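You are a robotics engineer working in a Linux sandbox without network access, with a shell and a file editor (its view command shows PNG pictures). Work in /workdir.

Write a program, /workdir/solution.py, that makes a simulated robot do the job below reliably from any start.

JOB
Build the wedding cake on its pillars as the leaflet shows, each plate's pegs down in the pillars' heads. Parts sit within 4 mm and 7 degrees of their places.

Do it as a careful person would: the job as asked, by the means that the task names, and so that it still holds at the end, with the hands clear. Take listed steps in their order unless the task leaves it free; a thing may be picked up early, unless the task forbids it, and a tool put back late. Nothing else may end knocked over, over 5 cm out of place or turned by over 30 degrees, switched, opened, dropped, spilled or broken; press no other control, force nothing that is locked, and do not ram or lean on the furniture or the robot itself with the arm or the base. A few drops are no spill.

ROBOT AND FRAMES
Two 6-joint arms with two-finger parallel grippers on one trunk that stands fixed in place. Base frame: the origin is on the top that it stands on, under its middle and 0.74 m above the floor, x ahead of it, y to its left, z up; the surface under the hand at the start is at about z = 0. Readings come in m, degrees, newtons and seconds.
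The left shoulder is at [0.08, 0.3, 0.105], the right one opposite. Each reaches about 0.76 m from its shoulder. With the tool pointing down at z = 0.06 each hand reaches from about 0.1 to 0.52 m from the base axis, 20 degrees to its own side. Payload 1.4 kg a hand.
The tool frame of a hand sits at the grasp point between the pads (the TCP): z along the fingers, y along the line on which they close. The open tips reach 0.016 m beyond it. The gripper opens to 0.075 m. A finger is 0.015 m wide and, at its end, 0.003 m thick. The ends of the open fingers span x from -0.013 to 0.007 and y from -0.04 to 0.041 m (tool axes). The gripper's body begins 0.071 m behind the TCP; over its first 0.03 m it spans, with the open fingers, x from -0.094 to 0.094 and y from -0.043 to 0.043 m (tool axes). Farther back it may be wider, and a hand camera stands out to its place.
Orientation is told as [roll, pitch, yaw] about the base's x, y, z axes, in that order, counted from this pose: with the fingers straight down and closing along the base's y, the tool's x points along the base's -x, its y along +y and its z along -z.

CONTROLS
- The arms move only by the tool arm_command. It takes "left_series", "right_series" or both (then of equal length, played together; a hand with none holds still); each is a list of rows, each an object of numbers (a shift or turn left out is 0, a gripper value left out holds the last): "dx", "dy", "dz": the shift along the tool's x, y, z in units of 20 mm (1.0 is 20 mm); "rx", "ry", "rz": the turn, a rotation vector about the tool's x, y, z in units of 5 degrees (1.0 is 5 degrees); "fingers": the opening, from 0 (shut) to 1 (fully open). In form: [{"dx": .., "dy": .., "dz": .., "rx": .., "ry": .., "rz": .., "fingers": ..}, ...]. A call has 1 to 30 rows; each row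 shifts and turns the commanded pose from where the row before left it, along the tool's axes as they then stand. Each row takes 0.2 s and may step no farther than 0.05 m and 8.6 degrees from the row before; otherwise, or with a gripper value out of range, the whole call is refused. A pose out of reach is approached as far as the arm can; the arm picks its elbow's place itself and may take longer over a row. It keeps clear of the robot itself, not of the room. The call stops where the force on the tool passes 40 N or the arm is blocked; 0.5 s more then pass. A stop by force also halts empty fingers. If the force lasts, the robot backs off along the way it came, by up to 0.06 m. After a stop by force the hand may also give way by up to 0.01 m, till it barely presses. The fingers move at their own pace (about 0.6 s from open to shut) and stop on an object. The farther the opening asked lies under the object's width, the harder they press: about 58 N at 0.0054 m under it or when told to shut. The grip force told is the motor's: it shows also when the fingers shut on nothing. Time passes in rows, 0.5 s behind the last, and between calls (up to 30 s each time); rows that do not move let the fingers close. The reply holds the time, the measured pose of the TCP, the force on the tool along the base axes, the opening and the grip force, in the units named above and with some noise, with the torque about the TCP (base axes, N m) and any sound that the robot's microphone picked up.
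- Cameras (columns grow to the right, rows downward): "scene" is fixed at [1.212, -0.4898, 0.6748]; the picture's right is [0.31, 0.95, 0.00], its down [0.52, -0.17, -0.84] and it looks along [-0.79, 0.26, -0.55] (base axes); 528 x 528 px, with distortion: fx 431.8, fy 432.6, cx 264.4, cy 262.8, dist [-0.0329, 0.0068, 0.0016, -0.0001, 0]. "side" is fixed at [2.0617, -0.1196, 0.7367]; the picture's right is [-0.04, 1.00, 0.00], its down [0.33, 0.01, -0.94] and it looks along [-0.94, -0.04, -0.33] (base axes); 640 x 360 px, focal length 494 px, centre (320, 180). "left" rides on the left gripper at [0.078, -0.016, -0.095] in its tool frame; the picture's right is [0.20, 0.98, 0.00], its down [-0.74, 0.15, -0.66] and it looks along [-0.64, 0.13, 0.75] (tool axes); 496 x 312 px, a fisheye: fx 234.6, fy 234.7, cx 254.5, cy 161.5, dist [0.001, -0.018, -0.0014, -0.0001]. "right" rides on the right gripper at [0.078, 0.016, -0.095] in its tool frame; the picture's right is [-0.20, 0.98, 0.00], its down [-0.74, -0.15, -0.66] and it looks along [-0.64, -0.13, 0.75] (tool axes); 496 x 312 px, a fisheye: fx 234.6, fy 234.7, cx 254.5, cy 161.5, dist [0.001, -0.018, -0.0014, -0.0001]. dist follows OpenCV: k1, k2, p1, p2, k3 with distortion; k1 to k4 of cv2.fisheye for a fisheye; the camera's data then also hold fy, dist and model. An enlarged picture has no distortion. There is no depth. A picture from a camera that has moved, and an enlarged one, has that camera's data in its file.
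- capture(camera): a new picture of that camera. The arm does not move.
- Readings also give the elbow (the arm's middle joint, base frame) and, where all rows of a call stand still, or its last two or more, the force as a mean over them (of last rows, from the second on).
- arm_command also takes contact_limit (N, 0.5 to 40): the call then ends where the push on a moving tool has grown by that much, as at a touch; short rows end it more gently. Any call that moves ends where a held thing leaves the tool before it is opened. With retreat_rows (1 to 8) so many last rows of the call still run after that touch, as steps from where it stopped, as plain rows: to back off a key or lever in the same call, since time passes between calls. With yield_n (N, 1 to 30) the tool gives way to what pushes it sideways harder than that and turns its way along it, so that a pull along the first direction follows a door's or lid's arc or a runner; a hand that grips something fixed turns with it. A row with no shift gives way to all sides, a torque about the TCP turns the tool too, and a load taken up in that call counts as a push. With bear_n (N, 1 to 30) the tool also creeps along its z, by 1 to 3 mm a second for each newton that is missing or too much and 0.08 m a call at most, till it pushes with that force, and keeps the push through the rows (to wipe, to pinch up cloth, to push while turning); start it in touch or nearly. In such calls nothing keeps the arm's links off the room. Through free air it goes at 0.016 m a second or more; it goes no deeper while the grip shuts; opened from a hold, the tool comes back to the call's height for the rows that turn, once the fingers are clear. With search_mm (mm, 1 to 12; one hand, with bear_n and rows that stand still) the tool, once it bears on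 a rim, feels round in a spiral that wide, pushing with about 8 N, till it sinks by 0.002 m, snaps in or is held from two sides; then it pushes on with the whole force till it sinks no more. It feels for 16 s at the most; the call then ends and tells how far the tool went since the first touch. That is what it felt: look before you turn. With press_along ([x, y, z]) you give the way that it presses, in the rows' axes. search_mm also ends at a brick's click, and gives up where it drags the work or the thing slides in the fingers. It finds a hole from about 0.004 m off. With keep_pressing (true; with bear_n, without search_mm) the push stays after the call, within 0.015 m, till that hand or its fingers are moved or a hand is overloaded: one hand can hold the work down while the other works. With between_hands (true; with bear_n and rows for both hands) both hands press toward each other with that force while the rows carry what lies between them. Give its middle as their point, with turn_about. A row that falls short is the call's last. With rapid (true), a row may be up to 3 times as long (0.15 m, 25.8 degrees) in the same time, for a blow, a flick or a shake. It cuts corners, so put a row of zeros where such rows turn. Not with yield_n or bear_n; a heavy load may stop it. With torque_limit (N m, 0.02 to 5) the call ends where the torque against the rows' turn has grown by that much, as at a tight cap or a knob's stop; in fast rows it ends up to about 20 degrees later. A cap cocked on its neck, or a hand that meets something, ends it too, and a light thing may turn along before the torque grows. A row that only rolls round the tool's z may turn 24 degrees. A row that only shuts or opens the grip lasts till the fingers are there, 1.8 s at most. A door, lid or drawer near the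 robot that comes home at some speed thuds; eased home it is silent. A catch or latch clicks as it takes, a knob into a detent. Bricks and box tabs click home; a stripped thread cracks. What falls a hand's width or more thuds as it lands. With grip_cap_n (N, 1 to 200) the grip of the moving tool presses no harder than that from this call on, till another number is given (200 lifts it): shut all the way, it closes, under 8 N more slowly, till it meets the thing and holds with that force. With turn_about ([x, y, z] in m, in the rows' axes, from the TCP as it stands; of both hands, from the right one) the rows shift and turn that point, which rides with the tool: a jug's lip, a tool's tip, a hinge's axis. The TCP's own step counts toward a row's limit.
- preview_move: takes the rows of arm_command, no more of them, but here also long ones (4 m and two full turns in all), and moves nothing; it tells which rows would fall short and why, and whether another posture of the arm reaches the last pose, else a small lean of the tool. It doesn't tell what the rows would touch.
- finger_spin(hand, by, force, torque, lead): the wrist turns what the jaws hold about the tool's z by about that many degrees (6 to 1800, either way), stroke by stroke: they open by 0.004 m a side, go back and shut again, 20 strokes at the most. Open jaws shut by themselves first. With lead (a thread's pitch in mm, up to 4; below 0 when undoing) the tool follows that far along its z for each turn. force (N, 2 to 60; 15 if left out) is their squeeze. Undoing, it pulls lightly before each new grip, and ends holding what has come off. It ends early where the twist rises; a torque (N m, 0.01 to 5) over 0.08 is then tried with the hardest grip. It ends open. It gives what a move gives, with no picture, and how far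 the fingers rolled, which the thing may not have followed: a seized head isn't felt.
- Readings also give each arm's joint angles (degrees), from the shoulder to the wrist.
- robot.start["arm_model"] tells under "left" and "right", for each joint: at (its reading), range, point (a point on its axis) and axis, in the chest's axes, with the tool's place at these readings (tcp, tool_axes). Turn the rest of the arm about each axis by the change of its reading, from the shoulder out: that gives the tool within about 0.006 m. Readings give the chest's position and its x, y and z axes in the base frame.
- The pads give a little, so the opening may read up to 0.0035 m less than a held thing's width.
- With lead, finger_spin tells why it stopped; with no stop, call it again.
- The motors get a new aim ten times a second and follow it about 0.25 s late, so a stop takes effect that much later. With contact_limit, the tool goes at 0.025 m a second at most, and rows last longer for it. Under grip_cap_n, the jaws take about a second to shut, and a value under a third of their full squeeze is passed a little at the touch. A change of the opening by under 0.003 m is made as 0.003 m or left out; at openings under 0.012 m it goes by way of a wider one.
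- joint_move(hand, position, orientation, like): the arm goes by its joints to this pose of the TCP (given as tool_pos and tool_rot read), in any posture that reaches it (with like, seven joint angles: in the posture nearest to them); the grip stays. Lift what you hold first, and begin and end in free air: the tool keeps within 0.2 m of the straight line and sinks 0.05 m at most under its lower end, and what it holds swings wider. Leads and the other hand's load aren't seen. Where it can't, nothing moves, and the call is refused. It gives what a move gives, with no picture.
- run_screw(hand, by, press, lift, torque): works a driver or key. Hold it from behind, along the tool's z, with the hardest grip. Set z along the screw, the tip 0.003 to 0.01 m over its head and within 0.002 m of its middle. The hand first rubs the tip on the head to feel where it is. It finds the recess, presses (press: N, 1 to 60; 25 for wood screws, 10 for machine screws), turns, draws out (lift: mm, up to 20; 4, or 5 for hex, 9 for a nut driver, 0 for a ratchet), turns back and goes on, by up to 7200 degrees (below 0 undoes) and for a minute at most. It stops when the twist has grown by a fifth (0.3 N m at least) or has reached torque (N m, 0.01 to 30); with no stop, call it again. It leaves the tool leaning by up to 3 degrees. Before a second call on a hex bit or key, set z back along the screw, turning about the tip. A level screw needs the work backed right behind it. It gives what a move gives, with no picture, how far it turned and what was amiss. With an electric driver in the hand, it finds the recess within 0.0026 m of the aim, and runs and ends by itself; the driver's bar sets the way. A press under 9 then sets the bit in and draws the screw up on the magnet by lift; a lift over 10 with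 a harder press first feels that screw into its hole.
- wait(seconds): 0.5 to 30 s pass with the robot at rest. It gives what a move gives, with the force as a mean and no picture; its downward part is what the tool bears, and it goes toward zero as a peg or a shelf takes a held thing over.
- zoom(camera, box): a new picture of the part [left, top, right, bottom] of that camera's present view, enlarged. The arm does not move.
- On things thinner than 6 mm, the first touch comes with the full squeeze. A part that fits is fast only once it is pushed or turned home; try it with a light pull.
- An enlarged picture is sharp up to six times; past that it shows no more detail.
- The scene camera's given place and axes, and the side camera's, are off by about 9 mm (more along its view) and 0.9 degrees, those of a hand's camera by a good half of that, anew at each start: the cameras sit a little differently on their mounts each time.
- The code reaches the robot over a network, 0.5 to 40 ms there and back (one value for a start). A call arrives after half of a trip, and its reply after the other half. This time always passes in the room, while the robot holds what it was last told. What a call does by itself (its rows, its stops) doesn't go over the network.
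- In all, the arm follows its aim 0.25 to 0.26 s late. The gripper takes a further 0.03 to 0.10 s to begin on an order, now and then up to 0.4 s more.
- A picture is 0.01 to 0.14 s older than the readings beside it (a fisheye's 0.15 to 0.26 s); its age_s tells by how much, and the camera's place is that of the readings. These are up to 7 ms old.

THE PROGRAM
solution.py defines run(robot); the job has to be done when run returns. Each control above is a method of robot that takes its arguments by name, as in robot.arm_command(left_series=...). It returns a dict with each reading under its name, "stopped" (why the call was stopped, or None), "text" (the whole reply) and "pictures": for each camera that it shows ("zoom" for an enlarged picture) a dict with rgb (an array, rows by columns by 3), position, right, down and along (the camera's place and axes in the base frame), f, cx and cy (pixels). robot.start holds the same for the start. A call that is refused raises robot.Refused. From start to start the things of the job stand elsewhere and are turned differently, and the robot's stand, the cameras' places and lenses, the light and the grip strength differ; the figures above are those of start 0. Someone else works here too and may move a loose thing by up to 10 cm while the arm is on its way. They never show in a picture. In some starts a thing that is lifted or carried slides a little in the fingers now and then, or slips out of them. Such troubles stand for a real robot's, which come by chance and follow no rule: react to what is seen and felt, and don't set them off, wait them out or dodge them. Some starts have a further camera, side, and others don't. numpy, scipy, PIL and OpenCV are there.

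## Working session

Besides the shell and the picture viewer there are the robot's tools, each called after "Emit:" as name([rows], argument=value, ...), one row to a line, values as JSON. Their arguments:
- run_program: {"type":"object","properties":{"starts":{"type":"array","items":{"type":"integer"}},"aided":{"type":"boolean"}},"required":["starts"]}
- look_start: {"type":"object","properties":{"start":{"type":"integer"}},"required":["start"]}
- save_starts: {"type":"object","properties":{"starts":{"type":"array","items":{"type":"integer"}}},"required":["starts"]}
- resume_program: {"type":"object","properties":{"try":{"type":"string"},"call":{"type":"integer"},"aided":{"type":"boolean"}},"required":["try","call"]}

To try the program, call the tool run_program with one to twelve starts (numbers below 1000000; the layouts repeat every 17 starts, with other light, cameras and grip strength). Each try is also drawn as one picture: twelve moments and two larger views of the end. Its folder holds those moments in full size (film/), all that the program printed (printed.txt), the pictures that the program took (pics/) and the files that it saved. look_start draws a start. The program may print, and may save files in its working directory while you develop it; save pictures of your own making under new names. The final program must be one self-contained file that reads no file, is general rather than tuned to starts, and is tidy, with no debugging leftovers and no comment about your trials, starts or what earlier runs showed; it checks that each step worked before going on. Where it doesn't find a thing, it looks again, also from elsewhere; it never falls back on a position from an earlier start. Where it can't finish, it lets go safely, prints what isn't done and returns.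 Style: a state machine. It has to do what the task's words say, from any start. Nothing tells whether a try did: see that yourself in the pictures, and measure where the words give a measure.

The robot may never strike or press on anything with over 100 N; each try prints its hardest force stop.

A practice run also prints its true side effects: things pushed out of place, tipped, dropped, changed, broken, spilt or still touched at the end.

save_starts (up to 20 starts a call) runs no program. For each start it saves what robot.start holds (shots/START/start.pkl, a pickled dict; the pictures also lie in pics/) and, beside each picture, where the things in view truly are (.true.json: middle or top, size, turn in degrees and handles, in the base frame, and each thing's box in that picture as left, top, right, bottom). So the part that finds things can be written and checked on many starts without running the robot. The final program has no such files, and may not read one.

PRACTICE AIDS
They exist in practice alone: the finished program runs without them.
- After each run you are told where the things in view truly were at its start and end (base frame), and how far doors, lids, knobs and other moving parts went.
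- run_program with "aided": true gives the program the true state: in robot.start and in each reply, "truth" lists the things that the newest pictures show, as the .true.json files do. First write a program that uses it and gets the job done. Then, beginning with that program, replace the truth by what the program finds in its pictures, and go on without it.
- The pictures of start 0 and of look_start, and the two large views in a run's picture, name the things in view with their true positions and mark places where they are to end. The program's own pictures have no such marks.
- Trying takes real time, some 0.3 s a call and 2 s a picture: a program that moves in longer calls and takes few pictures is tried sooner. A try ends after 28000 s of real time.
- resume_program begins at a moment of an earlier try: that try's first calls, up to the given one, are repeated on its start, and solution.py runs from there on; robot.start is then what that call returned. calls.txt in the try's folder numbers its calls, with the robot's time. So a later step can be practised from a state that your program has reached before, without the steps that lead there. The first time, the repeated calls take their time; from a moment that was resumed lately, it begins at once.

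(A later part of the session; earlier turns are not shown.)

```bash
cd /workdir; cat src/g_world.py src/c_things.py
```

```text
# ---------------------------------------------------------------- what is where

class Thing:
    """A thing of the job. It rests by itself or goes along with its carrier, a thing or an arm."""

    def __init__(self, kind, carrier=None, local=None):
        self.kind, self.carrier, self.local = kind, carrier, local
        self.lost_at = None

    @property
    def pose(self):
        return self.local if self.carrier is None else self.carrier.pose @ self.local

    @property
    def middle(self):
        return origin(self.pose @ frame(self.kind.middle))

    @property
    def root(self):
        return self.carrier.root if isinstance(self.carrier, Thing) else self

    @property
    def lost(self):
        return self.lost_at is not None

    def put(self, pose, carrier=None):
        self.carrier, self.local = carrier, pose if carrier is None else inv(carrier.pose) @ pose
        self.lost_at = None

    @contextlib.contextmanager
    def detached(self):
        """For a while the thing stays where it is without counting as a part of its carrier."""
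        carrier, local = self.carrier, self.local
        self.put(self.pose)
        try:
            yield carrier
        finally:
            self.carrier, self.local = carrier, local

    def lose(self):
        self.lost_at, self.carrier, self.local = self.middle, None, None

    def solids(self):
        pose = self.pose
        return [solid.moved(pose) for solid in self.kind.body]


def grounded(view, pose):
    """The pose, if it is upright, moved along the line of sight until it is on the table."""
    eye, at = origin(view.pose), origin(pose)
    return pose if toppled(pose) else standing(eye + (at - eye) * eye[2] / (eye[2] - at[2]), yaw_of(pose))


def alike(pose, other, period):
    """The pose turned about its axis by whole periods, so as to be turned most like the other."""
    askew = yaw_of(other) - yaw_of(pose)
    return pose @ turn(Z, askew - wrap(askew, period))


FIRM = [0.005, 0.005, 0.1, 0.01, 0.01, 0.002]       # how far a fit may stray: for a thing that stands,
UPRIGHT = [0.01, 0.01, 0.1, 0.01, 0.01, 0.005]      # ... as a hand's camera sees it,
SEATED = [0.03, 0.03, 0.05, 0.003, 0.003, 0.003]    # for one that should sit in its place,
LOOSE = [0.05, 0.05, 0.1, 0.02, 0.02, 0.02]         # where its level is in doubt,
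FALLEN = [0.2, 0.2, 0.2, 0.006, 0.006, 0.006]       # and where it may lie in any way


class World:
    """Keeps the poses of all things and finds them in pictures."""

    TABLE = slab([-2, -2, -1], [2, 2, 0])
    MAST = post(50 * MM, 0, 1)
    OVERVIEW = np.array([0.4, -0.22, 0.08]), 0.4
    AREA = grid(np.arange(0.1, 0.8, 0.2), np.arange(-0.7, 0.3, 0.2), [0]).T

    def __init__(self, eyes):
        self.eyes = eyes
        self.leaflet = Thing(LEAFLET)
        self.tiers = [Thing(kind) for kind in (BOTTOM, MIDDLE, TOP)]
        blocks = [Thing(kind) for kind in (PILLAR_BLOCK, TRIMMINGS_BLOCK)]
        self.parts = [Thing(kind, block, frame(at)) for block in blocks
                      for kind, at in zip(block.kind.parts, block.kind.sockets)]
        self.standing = [self.leaflet] + self.tiers + blocks
        self.things = self.standing + self.parts
        self.ground = np.zeros((0, 2))      # points that things have stood on

    def known(self):
        return [thing for thing in self.things if thing.root.local is not None]

    def group(self, thing):
        """The thing and all that stands on it."""
        return [thing] + [member for other in self.things if other.carrier is thing for member in self.group(other)]

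    def solids(self, without=()):
        return [solid for thing in self.known() if thing not in without for solid in thing.solids()]

    def stand(self, thing, pose):
        """Puts a thing on the table. Of the turns that look alike, it gets the one nearest to its
        last, or at first to that of the bottom tier, whose front is taken from the leaflet."""
        models = [other.pose for other in (thing, self.tiers[0], self.leaflet) if other.local is not None]
        yaw = yaw_of(alike(pose, [*models, pose][0], thing.kind.likeness))
        thing.put(pose if toppled(pose) else standing(origin(pose) * [1, 1, 0], yaw))
        self.ground = np.concatenate([self.ground] + [solid.rims()[:, :2] for solid in thing.solids()])

    def on_table(self, points, margin=0.0):
        hull = ConvexHull(self.ground).equations
        return (points[..., :2] @ hull[:, :2].T + hull[:, 2]).max((-1, -2)) < margin

    def below(self, point):
        """Where something that falls from a point would strike first."""
        column = np.linspace(point, point * [1, 1, 0], 40)
        return column[(clearance(column[:, None], 0, [self.TABLE] + self.solids()) < 10 * MM).argmax()]

    def shape(self, thing):
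        """The edges of a thing with all that stands on it."""
        def members(member, local):
            above = [members(other, local @ other.local) for other in self.things if other.carrier is member]
            return sum(above, [(member.kind, local)])

        group = members(thing, np.eye(4))

        def shape(eye):
            sketch = Sketch(eye)
            for kind, local in group:
                edges = kind.edges(origin(inv(local) @ frame(eye)))
                points, keep = apply(local, edges.points), True
                for other, place in group:
                    for solid in other.body if place is not local else ():
                        keep &= ~solid.grown(-1 * MM).moved(place).hides(points, eye)
                sketch.add(points, *(np.array(edges[1:3]) @ local[:3, :3].T), edges.colours, keep)
            return sketch.edges()
        return shape

    def screened(self, view, thing):
        """The view, with all other things set to hide this one."""
        view.solids = view.arms + [solid.grown(-1 * MM) for solid in self.solids(self.group(thing))]
        return view

    def view(self, thing, arm, centre, radius):
        return self.screened(self.eyes.look(arm, centre, radius), thing)

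    def unmoved(self, thing, view):
        """Whether a thing on the table shows in its place, or is too much hidden there to tell."""
        found = fit(self.screened(view, thing), self.shape(thing), thing.pose, FIRM, (4, 3, 2))
        off, askew = apart(grounded(view, found.pose), thing.pose)
        return found.shown <= 0.3 or found.sure() and off < 7 * MM and askew < 3 * DEG

    def doubtful(self):
        """The things on the table that the scene camera does not show where they are thought to be."""
        view = self.eyes.look(None, *self.OVERVIEW)
        return [thing for thing in self.standing if thing.carrier is None and not thing.lost
                and (thing.local is None or not self.unmoved(thing, view))]

    def measure(self, thing, arm, span, spread, pose=None, turns=(0,), focus=None):
        """Looks for the thing within `span` of where it should be; gives the view and the fit."""
        pose = thing.pose if pose is None else pose
        centre, radius = focus or (origin(pose @ frame(thing.kind.middle)), thing.kind.reach)
        view, shape, step = self.view(thing, arm, centre, radius + span), self.shape(thing), max(span / 12, 1 * MM)
        shifts = lattice(span, step, *(view.pose[:3, :2].T if arm else (X, Y)))
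        starts = search(view, lambda at: view.visible(shape, at), pose @ turn(Z, np.array(turns)), shifts, step, 3)
        return view, best_fit(view, shape, starts, spread)

    def best_match(self, thing, arm, span, spread, starts):
        """Measures a thing from one start, a pose and its turns, after another until the match is good."""
        results, others = [], [self.MAST] + self.solids(self.group(thing))
        for pose, turns in starts:
            view, found = self.measure(thing, arm, span, spread, pose, turns)
            place = found.pose if isinstance(thing.kind, Part) else grounded(view, found.pose)
            core = thing.kind.body[0].grown(-8 * MM).moved(place)
            overlaps = clearance(np.r_[core.rims(), [origin(core.pose)]], 0, others) < -2 * MM
            results.append((view, found._replace(support=0) if overlaps else found))
            if results[-1][1].merit > 0.7:
                break
        return max(results, key=lambda result: result[1].merit)

    def find(self, thing, arm=None, near=None):
        """Searches all the table, or a part of it, for a thing that stands, or for a tier that
        may have fallen over; gives the view and the fit."""
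        kind, step = thing.kind, min(thing.kind.reach / 10, 20 * MM)
        centre, radius = self.OVERVIEW if near is None else (near, 0.1)
        view, headings = self.view(thing, arm, centre, radius + kind.reach), turn(Z, np.arange(0, 360, 15) * DEG)
        if isinstance(kind, Tier):
            fallen = thing.lost or thing.local is not None and toppled(thing.local)
            rests = [headings[:1]] + [kind.overturned[None], headings @ kind.sidelong] * bool(fallen)
            turns = np.arange(-60, 60, 4) * DEG
        else:
            rests, turns = [headings], np.add.outer((0, 180), range(-12, 13, 3)).ravel() * DEG

        def starts():
            for rest in rests:
                poses = np.concatenate([frame(at) @ rest for at in (self.AREA if near is None else [near * [1, 1, 0]])])
                for place in search(view, lambda at: view.facing(kind.outline, at), poses, lattice(0.1, step, X, Y),
                                    step, 6 // len(rests) + 1):
                    yield place, turns

        return self.best_match(thing, arm, 2 * step, LOOSE, starts())

    def hunt(self, part, arm, near):
        """Searches round a point for a part that has fallen over or into some hole; gives the fit."""
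        view = self.view(part, arm, near, 0.14)
        near, step, solids = near * [1, 1, 0], 4 * MM, [self.TABLE] + self.solids()
        bases = [thing for thing in self.known() if thing in self.standing[1:] and thing.root.carrier is None]
        levels = {0} | {round(solid.rims()[:, 2].max(), 3) for thing in bases for solid in thing.solids()}
        shifts = np.concatenate([lattice(0.12, step, X, Y) + level * Z for level in levels])
        shifts = shifts[np.abs(clearance((near + shifts)[:, None], 0, solids)) < 2 * MM]
        shifts = shifts[view.shows(near + shifts + 12 * MM * Z)]
        holes = [thing.pose @ frame(socket) for thing in bases for socket in thing.kind.sockets]
        starts = [(hole, np.arange(0, 180, 15) * DEG if part.kind.symmetry else (0,)) for hole in holes
                  if norm(origin(hole)[:2] - near[:2]) < 50 * MM and clearance(origin(hole)[None] + 8 * MM * Z, 0, solids) > 0]
        poses = standing(near, np.arange(0, 360, 15) * DEG) @ part.kind.fallen
        places = search(view, lambda at: view.facing(part.kind.outline, at), poses, np.r_[[0 * Z], shifts], step, 4)
        return self.best_match(part, arm, 2 * step, FALLEN, starts + [(place, (0,)) for place in places])[1]

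    def measure_held(self, thing, arm):
        """Looks for a thing in the arm's fingers, where it may have slid or swung."""
        view, shape, tool = self.view(thing, arm, thing.middle, thing.kind.reach + 10 * MM), self.shape(thing), arm.pose
        spread = np.multiply(LOOSE, [1, 1, 1 if isinstance(thing.kind, Tier) else 0.02, 1, 1, 1])
        found = fit(view, shape, thing.pose, spread)
        if found.support < 0.6:
            poses = tool @ turn(Y, np.arange(-40, 41, 4) * DEG) @ inv(tool) @ thing.pose
            start = search(view, lambda at: view.visible(shape, at), poses,
                           lattice(15 * MM, 1.5 * MM, tool[:3, 0], tool[:3, 2]), 1.5 * MM)[0]
            found = max(found, fit(view, shape, start, spread), key=lambda each: each.support)
        return view, found

    @staticmethod
    def by_pegs(view, thing, pose):
        """Of the turns in which a tier looks the same from above, the one that suits its pegs."""
        if not isinstance(thing.kind, Tier) or thing.kind.likeness == thing.kind.symmetry:
            return pose
        turned = pose @ turn(Z, thing.kind.likeness)
        kept, other = (fit(view, thing.kind.peg_edges, each, np.multiply(SEATED, 0.2), (4, 3, 2)) for each in (pose, turned))
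        return turned if other.sure() and other.support > kept.support + 0.2 else pose

    def level_scene_camera(self, sightings):
        """Corrects the scene camera's pose so that the tiers seen by it stand flat on the table."""
        stated = self.eyes.scene
        seen = inv(stated) @ np.array([found.pose for found in sightings])
        weights = np.array([weight_of(found, 0.5 * MM) for found in sightings])

        def misfits(values):
            x, y, yaw = values[6:].reshape(3, -1)
            misses = untwist(inv(stated @ twist(values[:6]) @ seen) @ standing(np.c_[x, y, 0 * x], yaw))
            return np.r_[(weights @ misses[..., None]).ravel(), values[:6] / np.repeat([0.015, 0.012], 3)]

        start = np.r_[np.zeros(6), origin(stated @ seen)[:, :2].T.ravel(), yaw_of(stated @ seen)]
        self.eyes.scene = stated @ twist(least_squares(misfits, start, loss="soft_l1", x_scale=0.01).x[:6])
        return self.eyes.scene @ seen


# ---------------------------------------------------------------- the kinds of things

SOCKET_BORE, SOCKET_RING = 5.6 * MM, 8.7 * MM
PEG_LENGTH = 22 * MM
THIRDS = radial(np.radians([90, 210, 330]))


class Hold(namedtuple("Hold", "height depth width opening force headings tilts spins",
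                      defaults=([0.0], np.arange(20, 71, 10) * DEG, np.arange(0, 360, 10) * DEG))):
    """A way to grip a thing at a height on its axis, which comes to lie `depth` before the TCP.
    The spins are turns about that axis after which the thing ends up the same in the fingers."""

    def grip(self, heading, tilt, roll=0.0):
        """The tool's pose in the thing's frame."""
        return frame(self.height * Z) @ pointing(heading, tilt, roll) @ frame(-self.depth * Z)


ACROSS = np.r_[90:45:-5, -70, -90] * DEG    # the tilts of a fingertip grip, which takes a lying part off the table


class Tier:
    """A cake on its plate. The origin is below the middle, on the level that the tier stands on."""

    symmetry, depth = 120 * DEG, 11 * MM

    def __init__(self, name, radius, height, ribbon, plate, under, deck, sockets, pegs):
        self.name, self.radius, self.height, self.ribbon = name, radius, height, ribbon
        self.plate, self.under, self.deck, self.sockets, self.pegs = plate, under, deck, sockets, pegs
        self.body = [post(radius, deck, height), post(plate, under, deck)]
        self.core = [post(radius - 2 * MM, deck, height - 2 * MM), post(radius + 4 * MM, deck, deck + 5 * MM),
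                     post(plate - 2 * MM, under + 1 * MM, deck - 1 * MM)]
        self.feet = [post(5 * MM, 0, under, peg) for peg in pegs]
        self.middle, self.reach = height / 2 * Z, plate + 15 * MM
        self.hold = Hold((under + deck) / 2, radius + 18.5 * MM, deck - under, 24 * MM, 200)
        self.likeness = self.symmetry if len(sockets) > 1 else self.symmetry / 2    # as seen from above
        leans = turn(X, np.array([np.pi, np.arctan2(height - deck, radius - plate)]))
        self.overturned, self.sidelong = raised(leans, -lowest(leans, np.r_[self.body[0].rims(), self.body[1].rims()]))

    def outline(self, eye):
        """The edges that look the same however the tier is turned."""
        sketch = Sketch(eye)
        count = int(1500 * self.radius) + 40
        sketch.circle(self.ribbon * Z, self.radius + 0.3 * MM, count, WARMER, on_wall=True)
        sketch.rim(self.height * Z, self.radius, 5 * MM, 1, count)
        sketch.flanks((self.ribbon + 2 * MM) * Z, self.height - self.ribbon - 7 * MM, self.radius, 8)
        sketch.rim(self.deck * Z, self.plate, 1 * MM, 1, count)
        sketch.rim(self.under * Z, self.plate, 1 * MM, -1, count)
        out = radial(np.arange(count) * 2 * np.pi / count)
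        crease = self.plate * out + self.under * Z
        sketch.add(crease, np.cross(Z, out), out, ANY, np.minimum(sketch.facing(crease, out), sketch.facing(crease, -Z)) > 0.3)
        return sketch.edges(self.core)

    def peg_edges(self, eye):
        sketch = Sketch(eye)
        for peg in self.pegs:
            sketch.flanks(peg + 4 * MM * Z, self.under - 4.5 * MM, 4.35 * MM, 6)
            sketch.dome(peg + 4 * MM * Z, 4.35 * MM, 12)
        return sketch.edges([self.body[1]])

    def edges(self, eye):
        """The outline, and what tells how the tier is turned: its sockets, its garland and its pegs."""
        sketch = Sketch(eye)
        for socket in self.sockets:
            sketch.circle(socket, SOCKET_BORE, 20, LIGHTER)
            sketch.circle(socket, SOCKET_RING, 20, BLUER)
        angles = np.arange(61) * 6 * DEG
        heights = self.height - 8.2 * MM - 13.1 * MM * np.abs(np.sin(3 * angles))
        garland = (self.radius + 0.6 * MM) * radial(angles) + np.outer(heights, Z)
        sketch.wire(garland, 1.15 * MM, BLUER, sketch.facing(garland[1:], radial(angles[1:] - 3 * DEG)) > 0.3)
        return joined(self.outline(eye), sketch.edges(self.core[2:]), self.peg_edges(eye))


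class Part:
    """A small part on a peg. The origin is where it rests on a socket's rim."""

    symmetry, depth = None, PEG_LENGTH
    feet = [post(5.2 * MM, -PEG_LENGTH, 0)]

    def __init__(self, name, height, body, core, holds, lean, rise):
        """A fallen part lies with its axis `lean` off the upright and its middle `rise` above the ground."""
        self.name, self.height, self.body, self.core, self.holds = name, height, body, core, holds
        self.middle, self.reach = (height - PEG_LENGTH) / 2 * Z, height / 2 + 22 * MM
        self.fallen = frame(rise * Z) @ turn(X, lean) @ frame(-self.middle)

    def edges(self, eye):
        sketch = Sketch(eye)
        sketch.flanks(-16 * MM * Z, 15 * MM, 5.05 * MM, 10)
        sketch.flanks(-21.5 * MM * Z, 5.5 * MM, 5.05 * MM, 5, foot_radius=2.1 * MM)
        self.draw(sketch)
        return sketch.edges(self.core)

    outline = edges


class Pillar(Part):
    def __init__(self, name, height):
        core = [post(8.5 * MM, 0, height - 4 * MM), post(11 * MM, 0.5 * MM, 4 * MM),
                post(11 * MM, height - 8 * MM, height - 4.5 * MM)]
        body = [post(9.5 * MM, 0, height), post(12 * MM, 0, 5 * MM), post(12 * MM, height - 7 * MM, height)]
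        holds = [Hold(height - 8 * MM, 0, 24 * MM, 38 * MM, 20),
                 Hold(height - 5 * MM, 8 * MM, 24 * MM, 38 * MM, 30, tilts=ACROSS)]
        super().__init__(name, height, body, core, holds, 90 * DEG, 12 * MM)

    def draw(self, sketch):
        top = self.height
        sketch.flanks(9 * MM * Z, top - 21 * MM, 8.9 * MM, 16, foot_radius=9.35 * MM)
        for height, radius, colour in ((2.3 * MM, 12.15 * MM, WARMER), (4.7 * MM, 11.45 * MM, -WARMER),
                                       (top - 6.2 * MM, 12.15 * MM, WARMER), (top - 4.2 * MM, 11.95 * MM, -WARMER)):
            sketch.circle(height * Z, radius, 32, colour, on_wall=True)
        sketch.circle(top * Z, 12 * MM, 40, ANY)
        sketch.circle(top * Z, 8.1 * MM, 24, ANY)
        sketch.rim(0 * Z, 11.85 * MM, 0.3 * MM, -1, 40)


class Posy(Part):
    def __init__(self):
        body = [post(11 * MM, 0, 18 * MM), post(22 * MM, 18 * MM, 39 * MM)]
        core = [post(10 * MM, 0.5 * MM, 12 * MM), post(19 * MM, 19 * MM, 30 * MM)]
        holds = [Hold(31 * MM, 0, 44 * MM, 58 * MM, 10), Hold(31 * MM, 4 * MM, 44 * MM, 58 * MM, 10, tilts=ACROSS)]
        super().__init__("rose posy", 39 * MM, body, core, holds, 68 * DEG, 13 * MM)

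    def draw(self, sketch):
        sketch.flanks(1 * MM * Z, 9 * MM, 11 * MM, 8)
        sketch.rim(0 * Z, 11 * MM, 0.4 * MM, -1, 48)


class Heart(Part):
    """It is held by the faces of its wire, which turn it to lie flat between the fingers, or else by its foot."""

    symmetry = 180 * DEG

    def __init__(self):
        body = [post(11 * MM, 0, 12 * MM), slab(np.array([-25, -2.5, 24]) * MM, np.array([25, 2.5, 55]) * MM)]
        holds = [Hold(36 * MM, 0, 5 * MM, 44 * MM, 20, np.radians([0, 180]), np.arange(25, 86, 10) * DEG,
                      np.arange(-20, 21, 5) * DEG),
                 Hold(6 * MM, 8 * MM, 22 * MM, 36 * MM, 30, np.radians([75, 90, 105, 255, 270, 285]),
                      ACROSS[abs(ACROSS) > 58 * DEG], np.zeros(1))]
        super().__init__("heart topper", 55 * MM, body, [post(10 * MM, 0.5 * MM, 11 * MM)], holds, 90 * DEG, 11 * MM)

    def draw(self, sketch):
        sketch.flanks(1 * MM * Z, 9 * MM, 11 * MM, 8)
        sketch.rim(0 * Z, 11 * MM, 0.3 * MM, -1, 48)
        sketch.rim(12 * MM * Z, 11 * MM, 1.5 * MM, 1, 48)
        t = np.linspace(0.35, np.pi - 0.55, 19)
        height = 34.8 + 1.39 * (13 * np.cos(t) - 5 * np.cos(2 * t) - 2 * np.cos(3 * t) - np.cos(4 * t))
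        for side in (-1, 1):
            sketch.wire(np.c_[side * 22.6 * np.sin(t) ** 3, 0 * t, height] * MM, 2.4 * MM)


class Block:
    """A wooden block with holes that the parts stand in."""

    likeness, height, feet = 360 * DEG, 31 * MM, []

    def __init__(self, name, length, width, parts):
        self.name, self.parts = name, [kind for kind, _, _ in parts]
        self.sockets = np.array([[x * MM, y * MM, self.height] for _, x, y in parts])
        self.body = [slab([-length / 2, -width / 2, 0], [length / 2, width / 2, self.height])]
        self.middle, self.reach = 35 * MM * Z, np.hypot(length, width) / 2 + 15 * MM

    def outline(self, eye):
        sketch = Sketch(eye)
        sketch.box(self.body[0], 3 * MM, -WARMER)
        return sketch.edges()

    def edges(self, eye):
        sketch = Sketch(eye)
        sketch.box(self.body[0], 3 * MM, -WARMER, creases=True)
        for socket in self.sockets:
            sketch.circle(socket, 6.2 * MM, 14, LIGHTER)
        return sketch.edges()


class Leaflet:
    """A board that leans back from its lower edge."""

    name, likeness, feet, sockets = "leaflet", 360 * DEG, [], []
    middle, reach = np.array([0, -0.02, 0.133]), 0.28
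    body = [slab([-0.21, 0, -0.002], [0.21, 0.301, 0]).moved(frame([0, -0.0965, 0.003]) @ turn(X, 60 * DEG))]

    def edges(self, eye):
        sketch = Sketch(eye)
        if sketch.facing(self.middle, self.body[0].pose[:3, 2]) > 0.4:
            sketch.box(self.body[0], 8 * MM, -LIGHTER)
        return sketch.edges()

    outline = edges


BOTTOM = Tier("bottom tier", 100 * MM, 72 * MM, 28.4 * MM, 122 * MM, 0.0, 10 * MM,
              np.r_[55 * THIRDS + 72 * Z, [72 * Z]] * MM, np.zeros((0, 3)))
MIDDLE = Tier("middle tier", 68 * MM, 67 * MM, 33.4 * MM, 86 * MM, 11 * MM, 17 * MM,
              (34 * THIRDS + 67 * Z) * MM, 55 * MM * THIRDS)
TOP = Tier("top tier", 40 * MM, 62 * MM, 33.6 * MM, 58 * MM, 11 * MM, 17 * MM,
           np.array([62 * MM * Z]), 34 * MM * THIRDS)
TALL, SHORT, POSY, HEART = Pillar("tall pillar", 56 * MM), Pillar("short pillar", 40 * MM), Posy(), Heart()
PILLAR_BLOCK = Block("pillar block", 160 * MM, 100 * MM,
                     [(kind, x, y) for kind, y in ((TALL, 30), (SHORT, -30)) for x in (-60, 0, 60)])
TRIMMINGS_BLOCK = Block("trimmings block", 140 * MM, 50 * MM, [(POSY, -45, 0), (HEART, 45, 0)])
LEAFLET = Leaflet()
```

```bash
cd /workdir; cat src/a_geom.py src/c_shapes.py src/d_vision.py
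```

```text
"""Builds the tiered wedding cake that the leaflet shows.

Things are located by matching the edges of their shapes in enlarged pictures, and the readings of
both arms are calibrated on the bottom tier. Small parts are set into their sockets under the hand's
camera. A tier is pinched by the rim of its plate and handed to the other arm, which can hold it
level over the pillars. Poses are 4x4 matrices; lengths are in metres and angles in radians.
"""
import contextlib
import enum
import itertools
from collections import namedtuple

import cv2
import numpy as np
from scipy.ndimage import gaussian_filter1d
from scipy.optimize import least_squares
from scipy.sparse.csgraph import dijkstra
from scipy.spatial import ConvexHull
from scipy.spatial.distance import cdist
from scipy.spatial.transform import Rotation

MM = 0.001
DEG = np.pi / 180
X, Y, Z = np.eye(3)


class Trouble(Exception):
    """A step did not go as planned and may be tried again."""


# ---------------------------------------------------------------- poses

def rot(vector):
    return Rotation.from_rotvec(np.reshape(vector, (-1, 3))).as_matrix().reshape(np.shape(vector) + (3,))


def frame(position=(0, 0, 0), rotation=np.eye(3)):
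    position, rotation = np.asarray(position, float), np.asarray(rotation, float)
    pose = np.zeros(np.broadcast_shapes(position.shape[:-1], rotation.shape[:-2]) + (4, 4))
    pose[..., :3, :3], pose[..., :3, 3], pose[..., 3, 3] = rotation, position, 1
    return pose


def turn(axis, angle):
    return frame(rotation=rot(np.multiply.outer(angle, axis)))


def twist(vector):
    return frame(vector[..., 3:], rot(vector[..., :3]))


def untwist(pose):
    return np.concatenate([Rotation.from_matrix(pose[..., :3, :3]).as_rotvec(), pose[..., :3, 3]], -1)


def inv(pose):
    return np.linalg.inv(pose)


def apply(pose, points):
    return points @ np.swapaxes(pose[..., :3, :3], -1, -2) + pose[..., None, :3, 3]


def origin(pose):
    return pose[..., :3, 3]


def yaw_of(pose):
    return np.arctan2(pose[..., 1, 0], pose[..., 0, 0])


def lean_of(pose):
    return np.arccos(np.clip(pose[2, 2], -1, 1))


def toppled(pose):
    return lean_of(pose) > 12 * DEG


def standing(position, yaw=0.0):
    return frame(position) @ turn(Z, yaw)


def pointing(azimuth, tilt, roll=0.0):
    """Tool orientation with the fingers `tilt` off straight down, towards `azimuth`."""
    return turn(Z, azimuth) @ turn(Y, np.pi - tilt) @ turn(Z, roll)


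def raised(pose, height):
    return frame(np.multiply.outer(height, Z)) @ pose


def lowest(poses, points):
    return apply(poses, points)[..., 2].min(-1)


def heading_of(tool):
    return unit(tool[..., :3, 2] * [1, 1, 0])


def backed(tool, by):
    """The tool's pose drawn back level along the fingers' heading."""
    return frame(-np.asarray(by)[..., None] * heading_of(tool)) @ tool


def apart(pose, other):
    """The distance and the angle between two poses."""
    step = untwist(inv(pose) @ other)
    return norm(step[3:]), norm(step[:3])


def wrap(angle, period=2 * np.pi):
    return (angle + period / 2) % period - period / 2


def radial(angles):
    return np.stack([np.cos(angles), np.sin(angles), np.zeros_like(angles)], -1)


def norm(vectors):
    return np.sqrt((vectors * vectors).sum(-1))


def unit(vectors):
    return vectors / (norm(vectors)[..., None] + 1e-12)


def grid(*axes):
    """All combinations of the values, one array for each axis."""
    return np.array(list(itertools.product(*axes)), float).T



# ---------------------------------------------------------------- edges of shapes

ANY = np.zeros(3)                    # the colour change across an edge, going outwards
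LIGHTER = np.ones(3) / 3
WARMER = np.array([1.0, 0.0, -1.0])
REDDER = np.array([1.0, -1.0, 0.0])
BLUER = np.array([0.0, 0.0, 1.0])

Edges = namedtuple("Edges", "points tangents normals colours")


class Sketch:
    """Collects samples of the edges that a shape shows to an eye, in the shape's own frame."""

    def __init__(self, eye):
        self.eye, self.rows = eye, [np.zeros((0, 4, 3))]

    def add(self, points, tangents, normals, colour, keep=True):
        row = np.stack(np.broadcast_arrays(points, tangents, normals, colour), 1)
        self.rows.append(row[np.broadcast_to(keep, len(row))])

    def facing(self, points, normals):
        return (unit(self.eye - points) * normals).sum(-1)

    def line(self, start, end, normal, count, colour=ANY):
        share = (np.arange(count)[:, None] + 0.5) / count
        self.add(start + share * (end - start), unit(end - start), normal, colour)

    def circle(self, centre, radius, count, colour, on_wall=False):
        """A colour border on a level face, or one that runs round an upright wall."""
        out = radial(np.arange(count) * 2 * np.pi / count)
        points = centre + radius * out
        face, across = (out, Z) if on_wall else (Z, out)
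        self.add(points, np.cross(Z, out), across, colour, self.facing(points, face) > 0.12)

    def rim(self, centre, radius, fillet, side, count, colour=ANY):
        """The silhouette of a cylinder's rounded upper (side 1) or lower (side -1) rim."""
        out = radial(np.arange(count) * 2 * np.pi / count)
        core = centre + (radius - fillet) * out - side * fillet * Z
        ahead, up = ((self.eye - core) * out).sum(1), side * (self.eye - core)[:, 2]
        slope = np.arctan2(up, ahead) - np.sign(up) * np.arccos(np.minimum(fillet / np.hypot(ahead, up), 1))
        normals = out * np.cos(slope)[:, None] + side * Z * np.sin(slope)[:, None]
        self.add(core + fillet * normals, np.cross(Z, out), normals, colour, (slope >= 0) & (slope <= np.pi / 2))

    def flanks(self, foot, height, radius, count, colour=ANY, foot_radius=None):
        """The two silhouette lines of an upright cylinder, or of a cone with another radius at its foot."""
        away, foot_radius = self.eye - foot, radius if foot_radius is None else foot_radius
        share = (foot_radius + (radius - foot_radius) * away[2] / height) / norm(away[:2])
        if abs(share) < 0.9:
            for side in (-1, 1):
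                out = radial(np.arctan2(away[1], away[0]) + side * np.arccos(share))
                self.line(foot + foot_radius * out, foot + radius * out + height * Z, out, count, colour)

    def wire(self, path, radius, colour=ANY, keep=True):
        """Both silhouettes of a round wire."""
        points, tangents = (path[1:] + path[:-1]) / 2, unit(np.diff(path, axis=0))
        across = np.cross(tangents, unit(self.eye - points))
        for normals in (unit(across), -unit(across)):
            self.add(points + radius * normals, tangents, normals, colour, keep & (norm(across) > 0.4))

    def dome(self, centre, radius, count):
        """The silhouette of a ball's lower half."""
        sight = unit(centre - self.eye)
        side = unit(np.cross(Z, sight))
        normals = radial((np.arange(count) + 0.5) * np.pi / count)[:, :2] @ [side, np.cross(side, sight)]
        self.add(centre + radius * normals, np.cross(sight, normals), normals, ANY)

    def box(self, solid, spacing, colour, creases=False):
        """The silhouette of a box, and if wanted the edges between the faces that it shows."""
        axes, middle = solid.pose[:3, :3].T * solid.half[:, None], origin(solid.pose)
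        for i, a, b in itertools.product(range(3), (-1, 1), (-1, 1)):
            along, one, other = axes[i], a * axes[i - 1], b * axes[i - 2]
            at = middle + one + other
            less, more = sorted([self.facing(at, unit(one)), self.facing(at, unit(other))])
            if less < 0 < more or creases and less > 0.15:
                self.line(at - along, at + along, unit(one) + unit(other), int(2 * norm(along) / spacing),
                          colour if less < 0 else ANY)

    def edges(self, solids=()):
        rows = np.concatenate(self.rows)
        for solid in solids:
            rows = rows[~solid.hides(rows[:, 0], self.eye)]
        return Edges(*rows.swapaxes(0, 1))


def joined(*edges):
    return Edges(*map(np.concatenate, zip(*edges)))


def finger_edges(opening):
    """The outline of the fingers' ends as the hand's camera sees it, in the tool's frame."""
    def shape(eye):
        sketch = Sketch(eye)
        for side in (-1, 1):
            strokes = [((7, 3.2, 14), (7, 6.7, -6), Y, 16), ((7, 8.7, -14), (7, 17.5, -35), Y, 16),
                       ((6.9, 1, 16), (6.9, 2, 16), Z, 3)]
            if opening / 2 - side * eye[1] > 8 * MM:
                strokes += [((4, 0.15, 16), (-4, 0.15, 16), -Y, 6), ((-7.4, 0.15, 13), (-25.5, 0.15, -10), -Y, 16)]
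            for start, end, normal, count in strokes:
                ends = (np.array([start, end]) * MM + opening / 2 * Y) * [1, side, 1]
                sketch.line(*ends, normal * [1, side, 1], count, LIGHTER)
        return sketch.edges()
    return shape


# ---------------------------------------------------------------- finding shapes in pictures

class View:
    """An enlarged picture, its camera's pose, and the solids that may stand before a thing in it."""

    def __init__(self, picture, pose):
        self.image = picture["rgb"].astype(np.float32)
        self.blank = cv2.erode(self.image.mean(2), np.ones((9, 9), np.uint8)) > 245      # overexposed all round
        self.focal = picture["f"]
        self.centre = np.array([picture["cx"], picture["cy"]]) - 0.5
        self.pose = pose
        self.arms, self.solids = [], []

    def local(self, points):
        return (points - origin(self.pose)) @ self.pose[:3, :3]

    def project(self, points):
        local = self.local(points)
        return self.centre + self.focal * local[..., :2] / np.maximum(local[..., 2:], 1 * MM)

    def pixel_size(self, point):
        return norm(self.local(point)) / self.focal

    def trace(self, edges, pose):
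        """Where the edge samples fall in the picture, and their unit normals there."""
        pixels, along, across = (self.project(apply(pose, edges.points + 1e-4 * step))
                                 for step in (0, edges.tangents, edges.normals))
        normals = unit((along - pixels)[..., ::-1] * [1, -1])
        return pixels, normals * np.sign((normals * (across - pixels)).sum(-1, keepdims=True))

    def shows(self, points):
        """Which points lie in the picture with nothing in front of them."""
        pixels = self.project(points)
        shown = ((pixels > 3) & (pixels < np.array(self.image.shape[1::-1]) - 4)).all(1)
        shown &= self.local(points)[:, 2] > 20 * MM
        shown[shown] = ~self.blank[tuple(pixels[shown, ::-1].round().astype(int).T)]
        for solid in self.solids:
            shown &= ~solid.hides(points, origin(self.pose))
        return shown

    def facing(self, shape, pose):
        """The edge samples that a shape turns to the camera."""
        return shape(origin(inv(pose) @ self.pose))

    def visible(self, shape, pose):
        edges = self.facing(shape, pose)
        shown = self.shows(apply(pose, edges.points))
        return Edges(*(part[shown] for part in edges))

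    def slopes(self, sigma):
        smooth = cv2.GaussianBlur(self.image, (0, 0), sigma)
        return [cv2.Sobel(smooth, -1, *order) * (sigma / 8) for order in ((1, 0), (0, 1))]

    def nearest_edges(self, pixels, normals, colours, reach):
        """Searches along each normal; gives the offset of the best edge and its contrast."""
        steps = np.arange(-reach - 3, reach + 3.01, 0.5)
        lines = pixels[:, None] + steps[:, None] * normals[:, None]
        aside = (normals[:, ::-1] * [1, -1])[:, None]
        profile = sum(cv2.remap(self.image, (lines + k * aside).astype(np.float32), None, cv2.INTER_LINEAR,
                                borderMode=cv2.BORDER_REPLICATE) for k in (-1, 0, 1)) / 3
        slope = contrast(2 * gaussian_filter1d(profile, 1.6, axis=1, order=1), colours[:, None])[:, 5:-5]
        left, mid, right, steps = slope[:, :-2], slope[:, 1:-1], slope[:, 2:], steps[6:-6]
        merit = np.where((mid >= left) & (mid > right), mid * np.exp(-0.8 * (steps / reach) ** 2), -1)
        best = np.arange(len(merit)), merit.argmax(1)
        bend = np.minimum(left[best] - 2 * mid[best] + right[best], -1e-6)
        return steps[best[1]] + np.clip(0.25 * (left[best] - right[best]) / bend, -0.5, 0.5), merit[best]


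def contrast(gradient, colours):
    return np.where(colours.any(-1), (gradient * colours).sum(-1), norm(gradient) / 1.7)


def sweep(view, slopes, edges, pose, shifts):
    """Scores the edges at the pose and at each of these shifts of it."""
    if len(edges.points) < 10:
        return np.full(len(shifts), -1.0)
    edges = Edges(*(part[::len(part) // 150 + 1] for part in edges))
    normals = view.trace(edges, pose)[1].astype(np.float32)
    pixels = view.project(apply(pose, edges.points) + shifts[:, None]).astype(np.float32)
    gx, gy = (cv2.remap(slope, pixels, None, cv2.INTER_LINEAR) for slope in slopes)
    nx, ny = normals[:, :1], normals[:, 1:]
    value = contrast(gx * nx + gy * ny, edges.colours.astype(np.float32)) - norm(gx * ny - gy * nx) / 1.7
    return np.tanh(value / 6).mean(1)


def search(view, edges_at, poses, shifts, step, count=1):
    """The best of the poses, each tried with each shift; those given lie well apart."""
    slopes = view.slopes(max(0.7 * step / view.pixel_size(origin(poses).mean(0)), 0.8))
    scores = np.concatenate([sweep(view, slopes, edges_at(pose), pose, shifts) for pose in poses])
    places = (origin(poses)[:, None] + shifts).reshape(-1, 3)
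    best = []
    for _ in range(count):
        i = scores.argmax()
        best.append(frame(places[i], poses[i // len(shifts), :3, :3]))
        scores[norm(places - places[i]) < 3 * step] = -1
    return best


def lattice(span, step, *directions):
    """Shifts of up to `span` along the directions."""
    return grid(*[np.arange(-span, span + step / 2, step)] * len(directions)).T @ np.array(directions)


class Fit(namedtuple("Fit", "pose information support count shown")):
    """`count` edge samples of a shape were in view, the share `shown` of all; the share `support` of them was found."""

    def sure(self, support=0.45):
        return self.support > support and self.count > 12

    @property
    def merit(self):
        return self.support * min(self.shown / 0.6, self.count / 40, 1)


def fit(view, shape, pose, spread, reaches=(16, 10, 6, 4, 3, 2)):
    """Draws the shape onto the edges in the view; `spread` tells how far each freedom of its frame may stray."""
    prior, stiffness = pose, np.diag(np.asarray(spread, float) ** -2)
    for reach in reaches:
        edges = view.visible(shape, pose)
        if not len(edges.points):
            return Fit(pose, 0 * stiffness, 0, 0, 0)
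        pixels, normals = view.trace(edges, pose)
        offset, strength = view.nearest_edges(pixels, normals, edges.colours, reach)
        local = view.local(apply(pose, edges.points))
        push = np.c_[normals, -(normals * local[:, :2]).sum(1) / local[:, 2]] * view.focal / local[:, 2:]
        push = push @ (inv(pose) @ view.pose)[:3, :3].T
        slope, offset = np.c_[np.cross(edges.points, push), push][strength > 2], offset[strength > 2]
        strayed, step = untwist(inv(prior) @ pose), np.zeros(6)
        for scale in np.geomspace(reach / 2, reach / 5, 5):
            weight = 1 / (1 + ((offset - slope @ step) / scale) ** 2) / (reach / 2) ** 2
            information = slope.T @ (weight[:, None] * slope)
            step = np.linalg.solve(information + stiffness, slope.T @ (weight * offset) - stiffness @ strayed)
        pose = pose @ twist(step)
    count = len(edges.points)
    return Fit(pose, information, (np.abs(offset - slope @ step) < 0.8).sum() / count, count,
               count / max(len(view.facing(shape, pose).points), count))


def best_fit(view, shape, starts, spread):
    """Fits from one start after another until the match is good."""
    fits = []
    for start in starts:
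        fits.append(fit(view, shape, start, spread))
        if fits[-1].support < 0.65:
            fits.append(fit(view, shape, fits[-1].pose, spread, (28, 20, 14, 10, 6, 4, 3, 2)))
        if fits[-1].support > 0.65:
            break
    return max(fits, key=lambda found: found.support)
```

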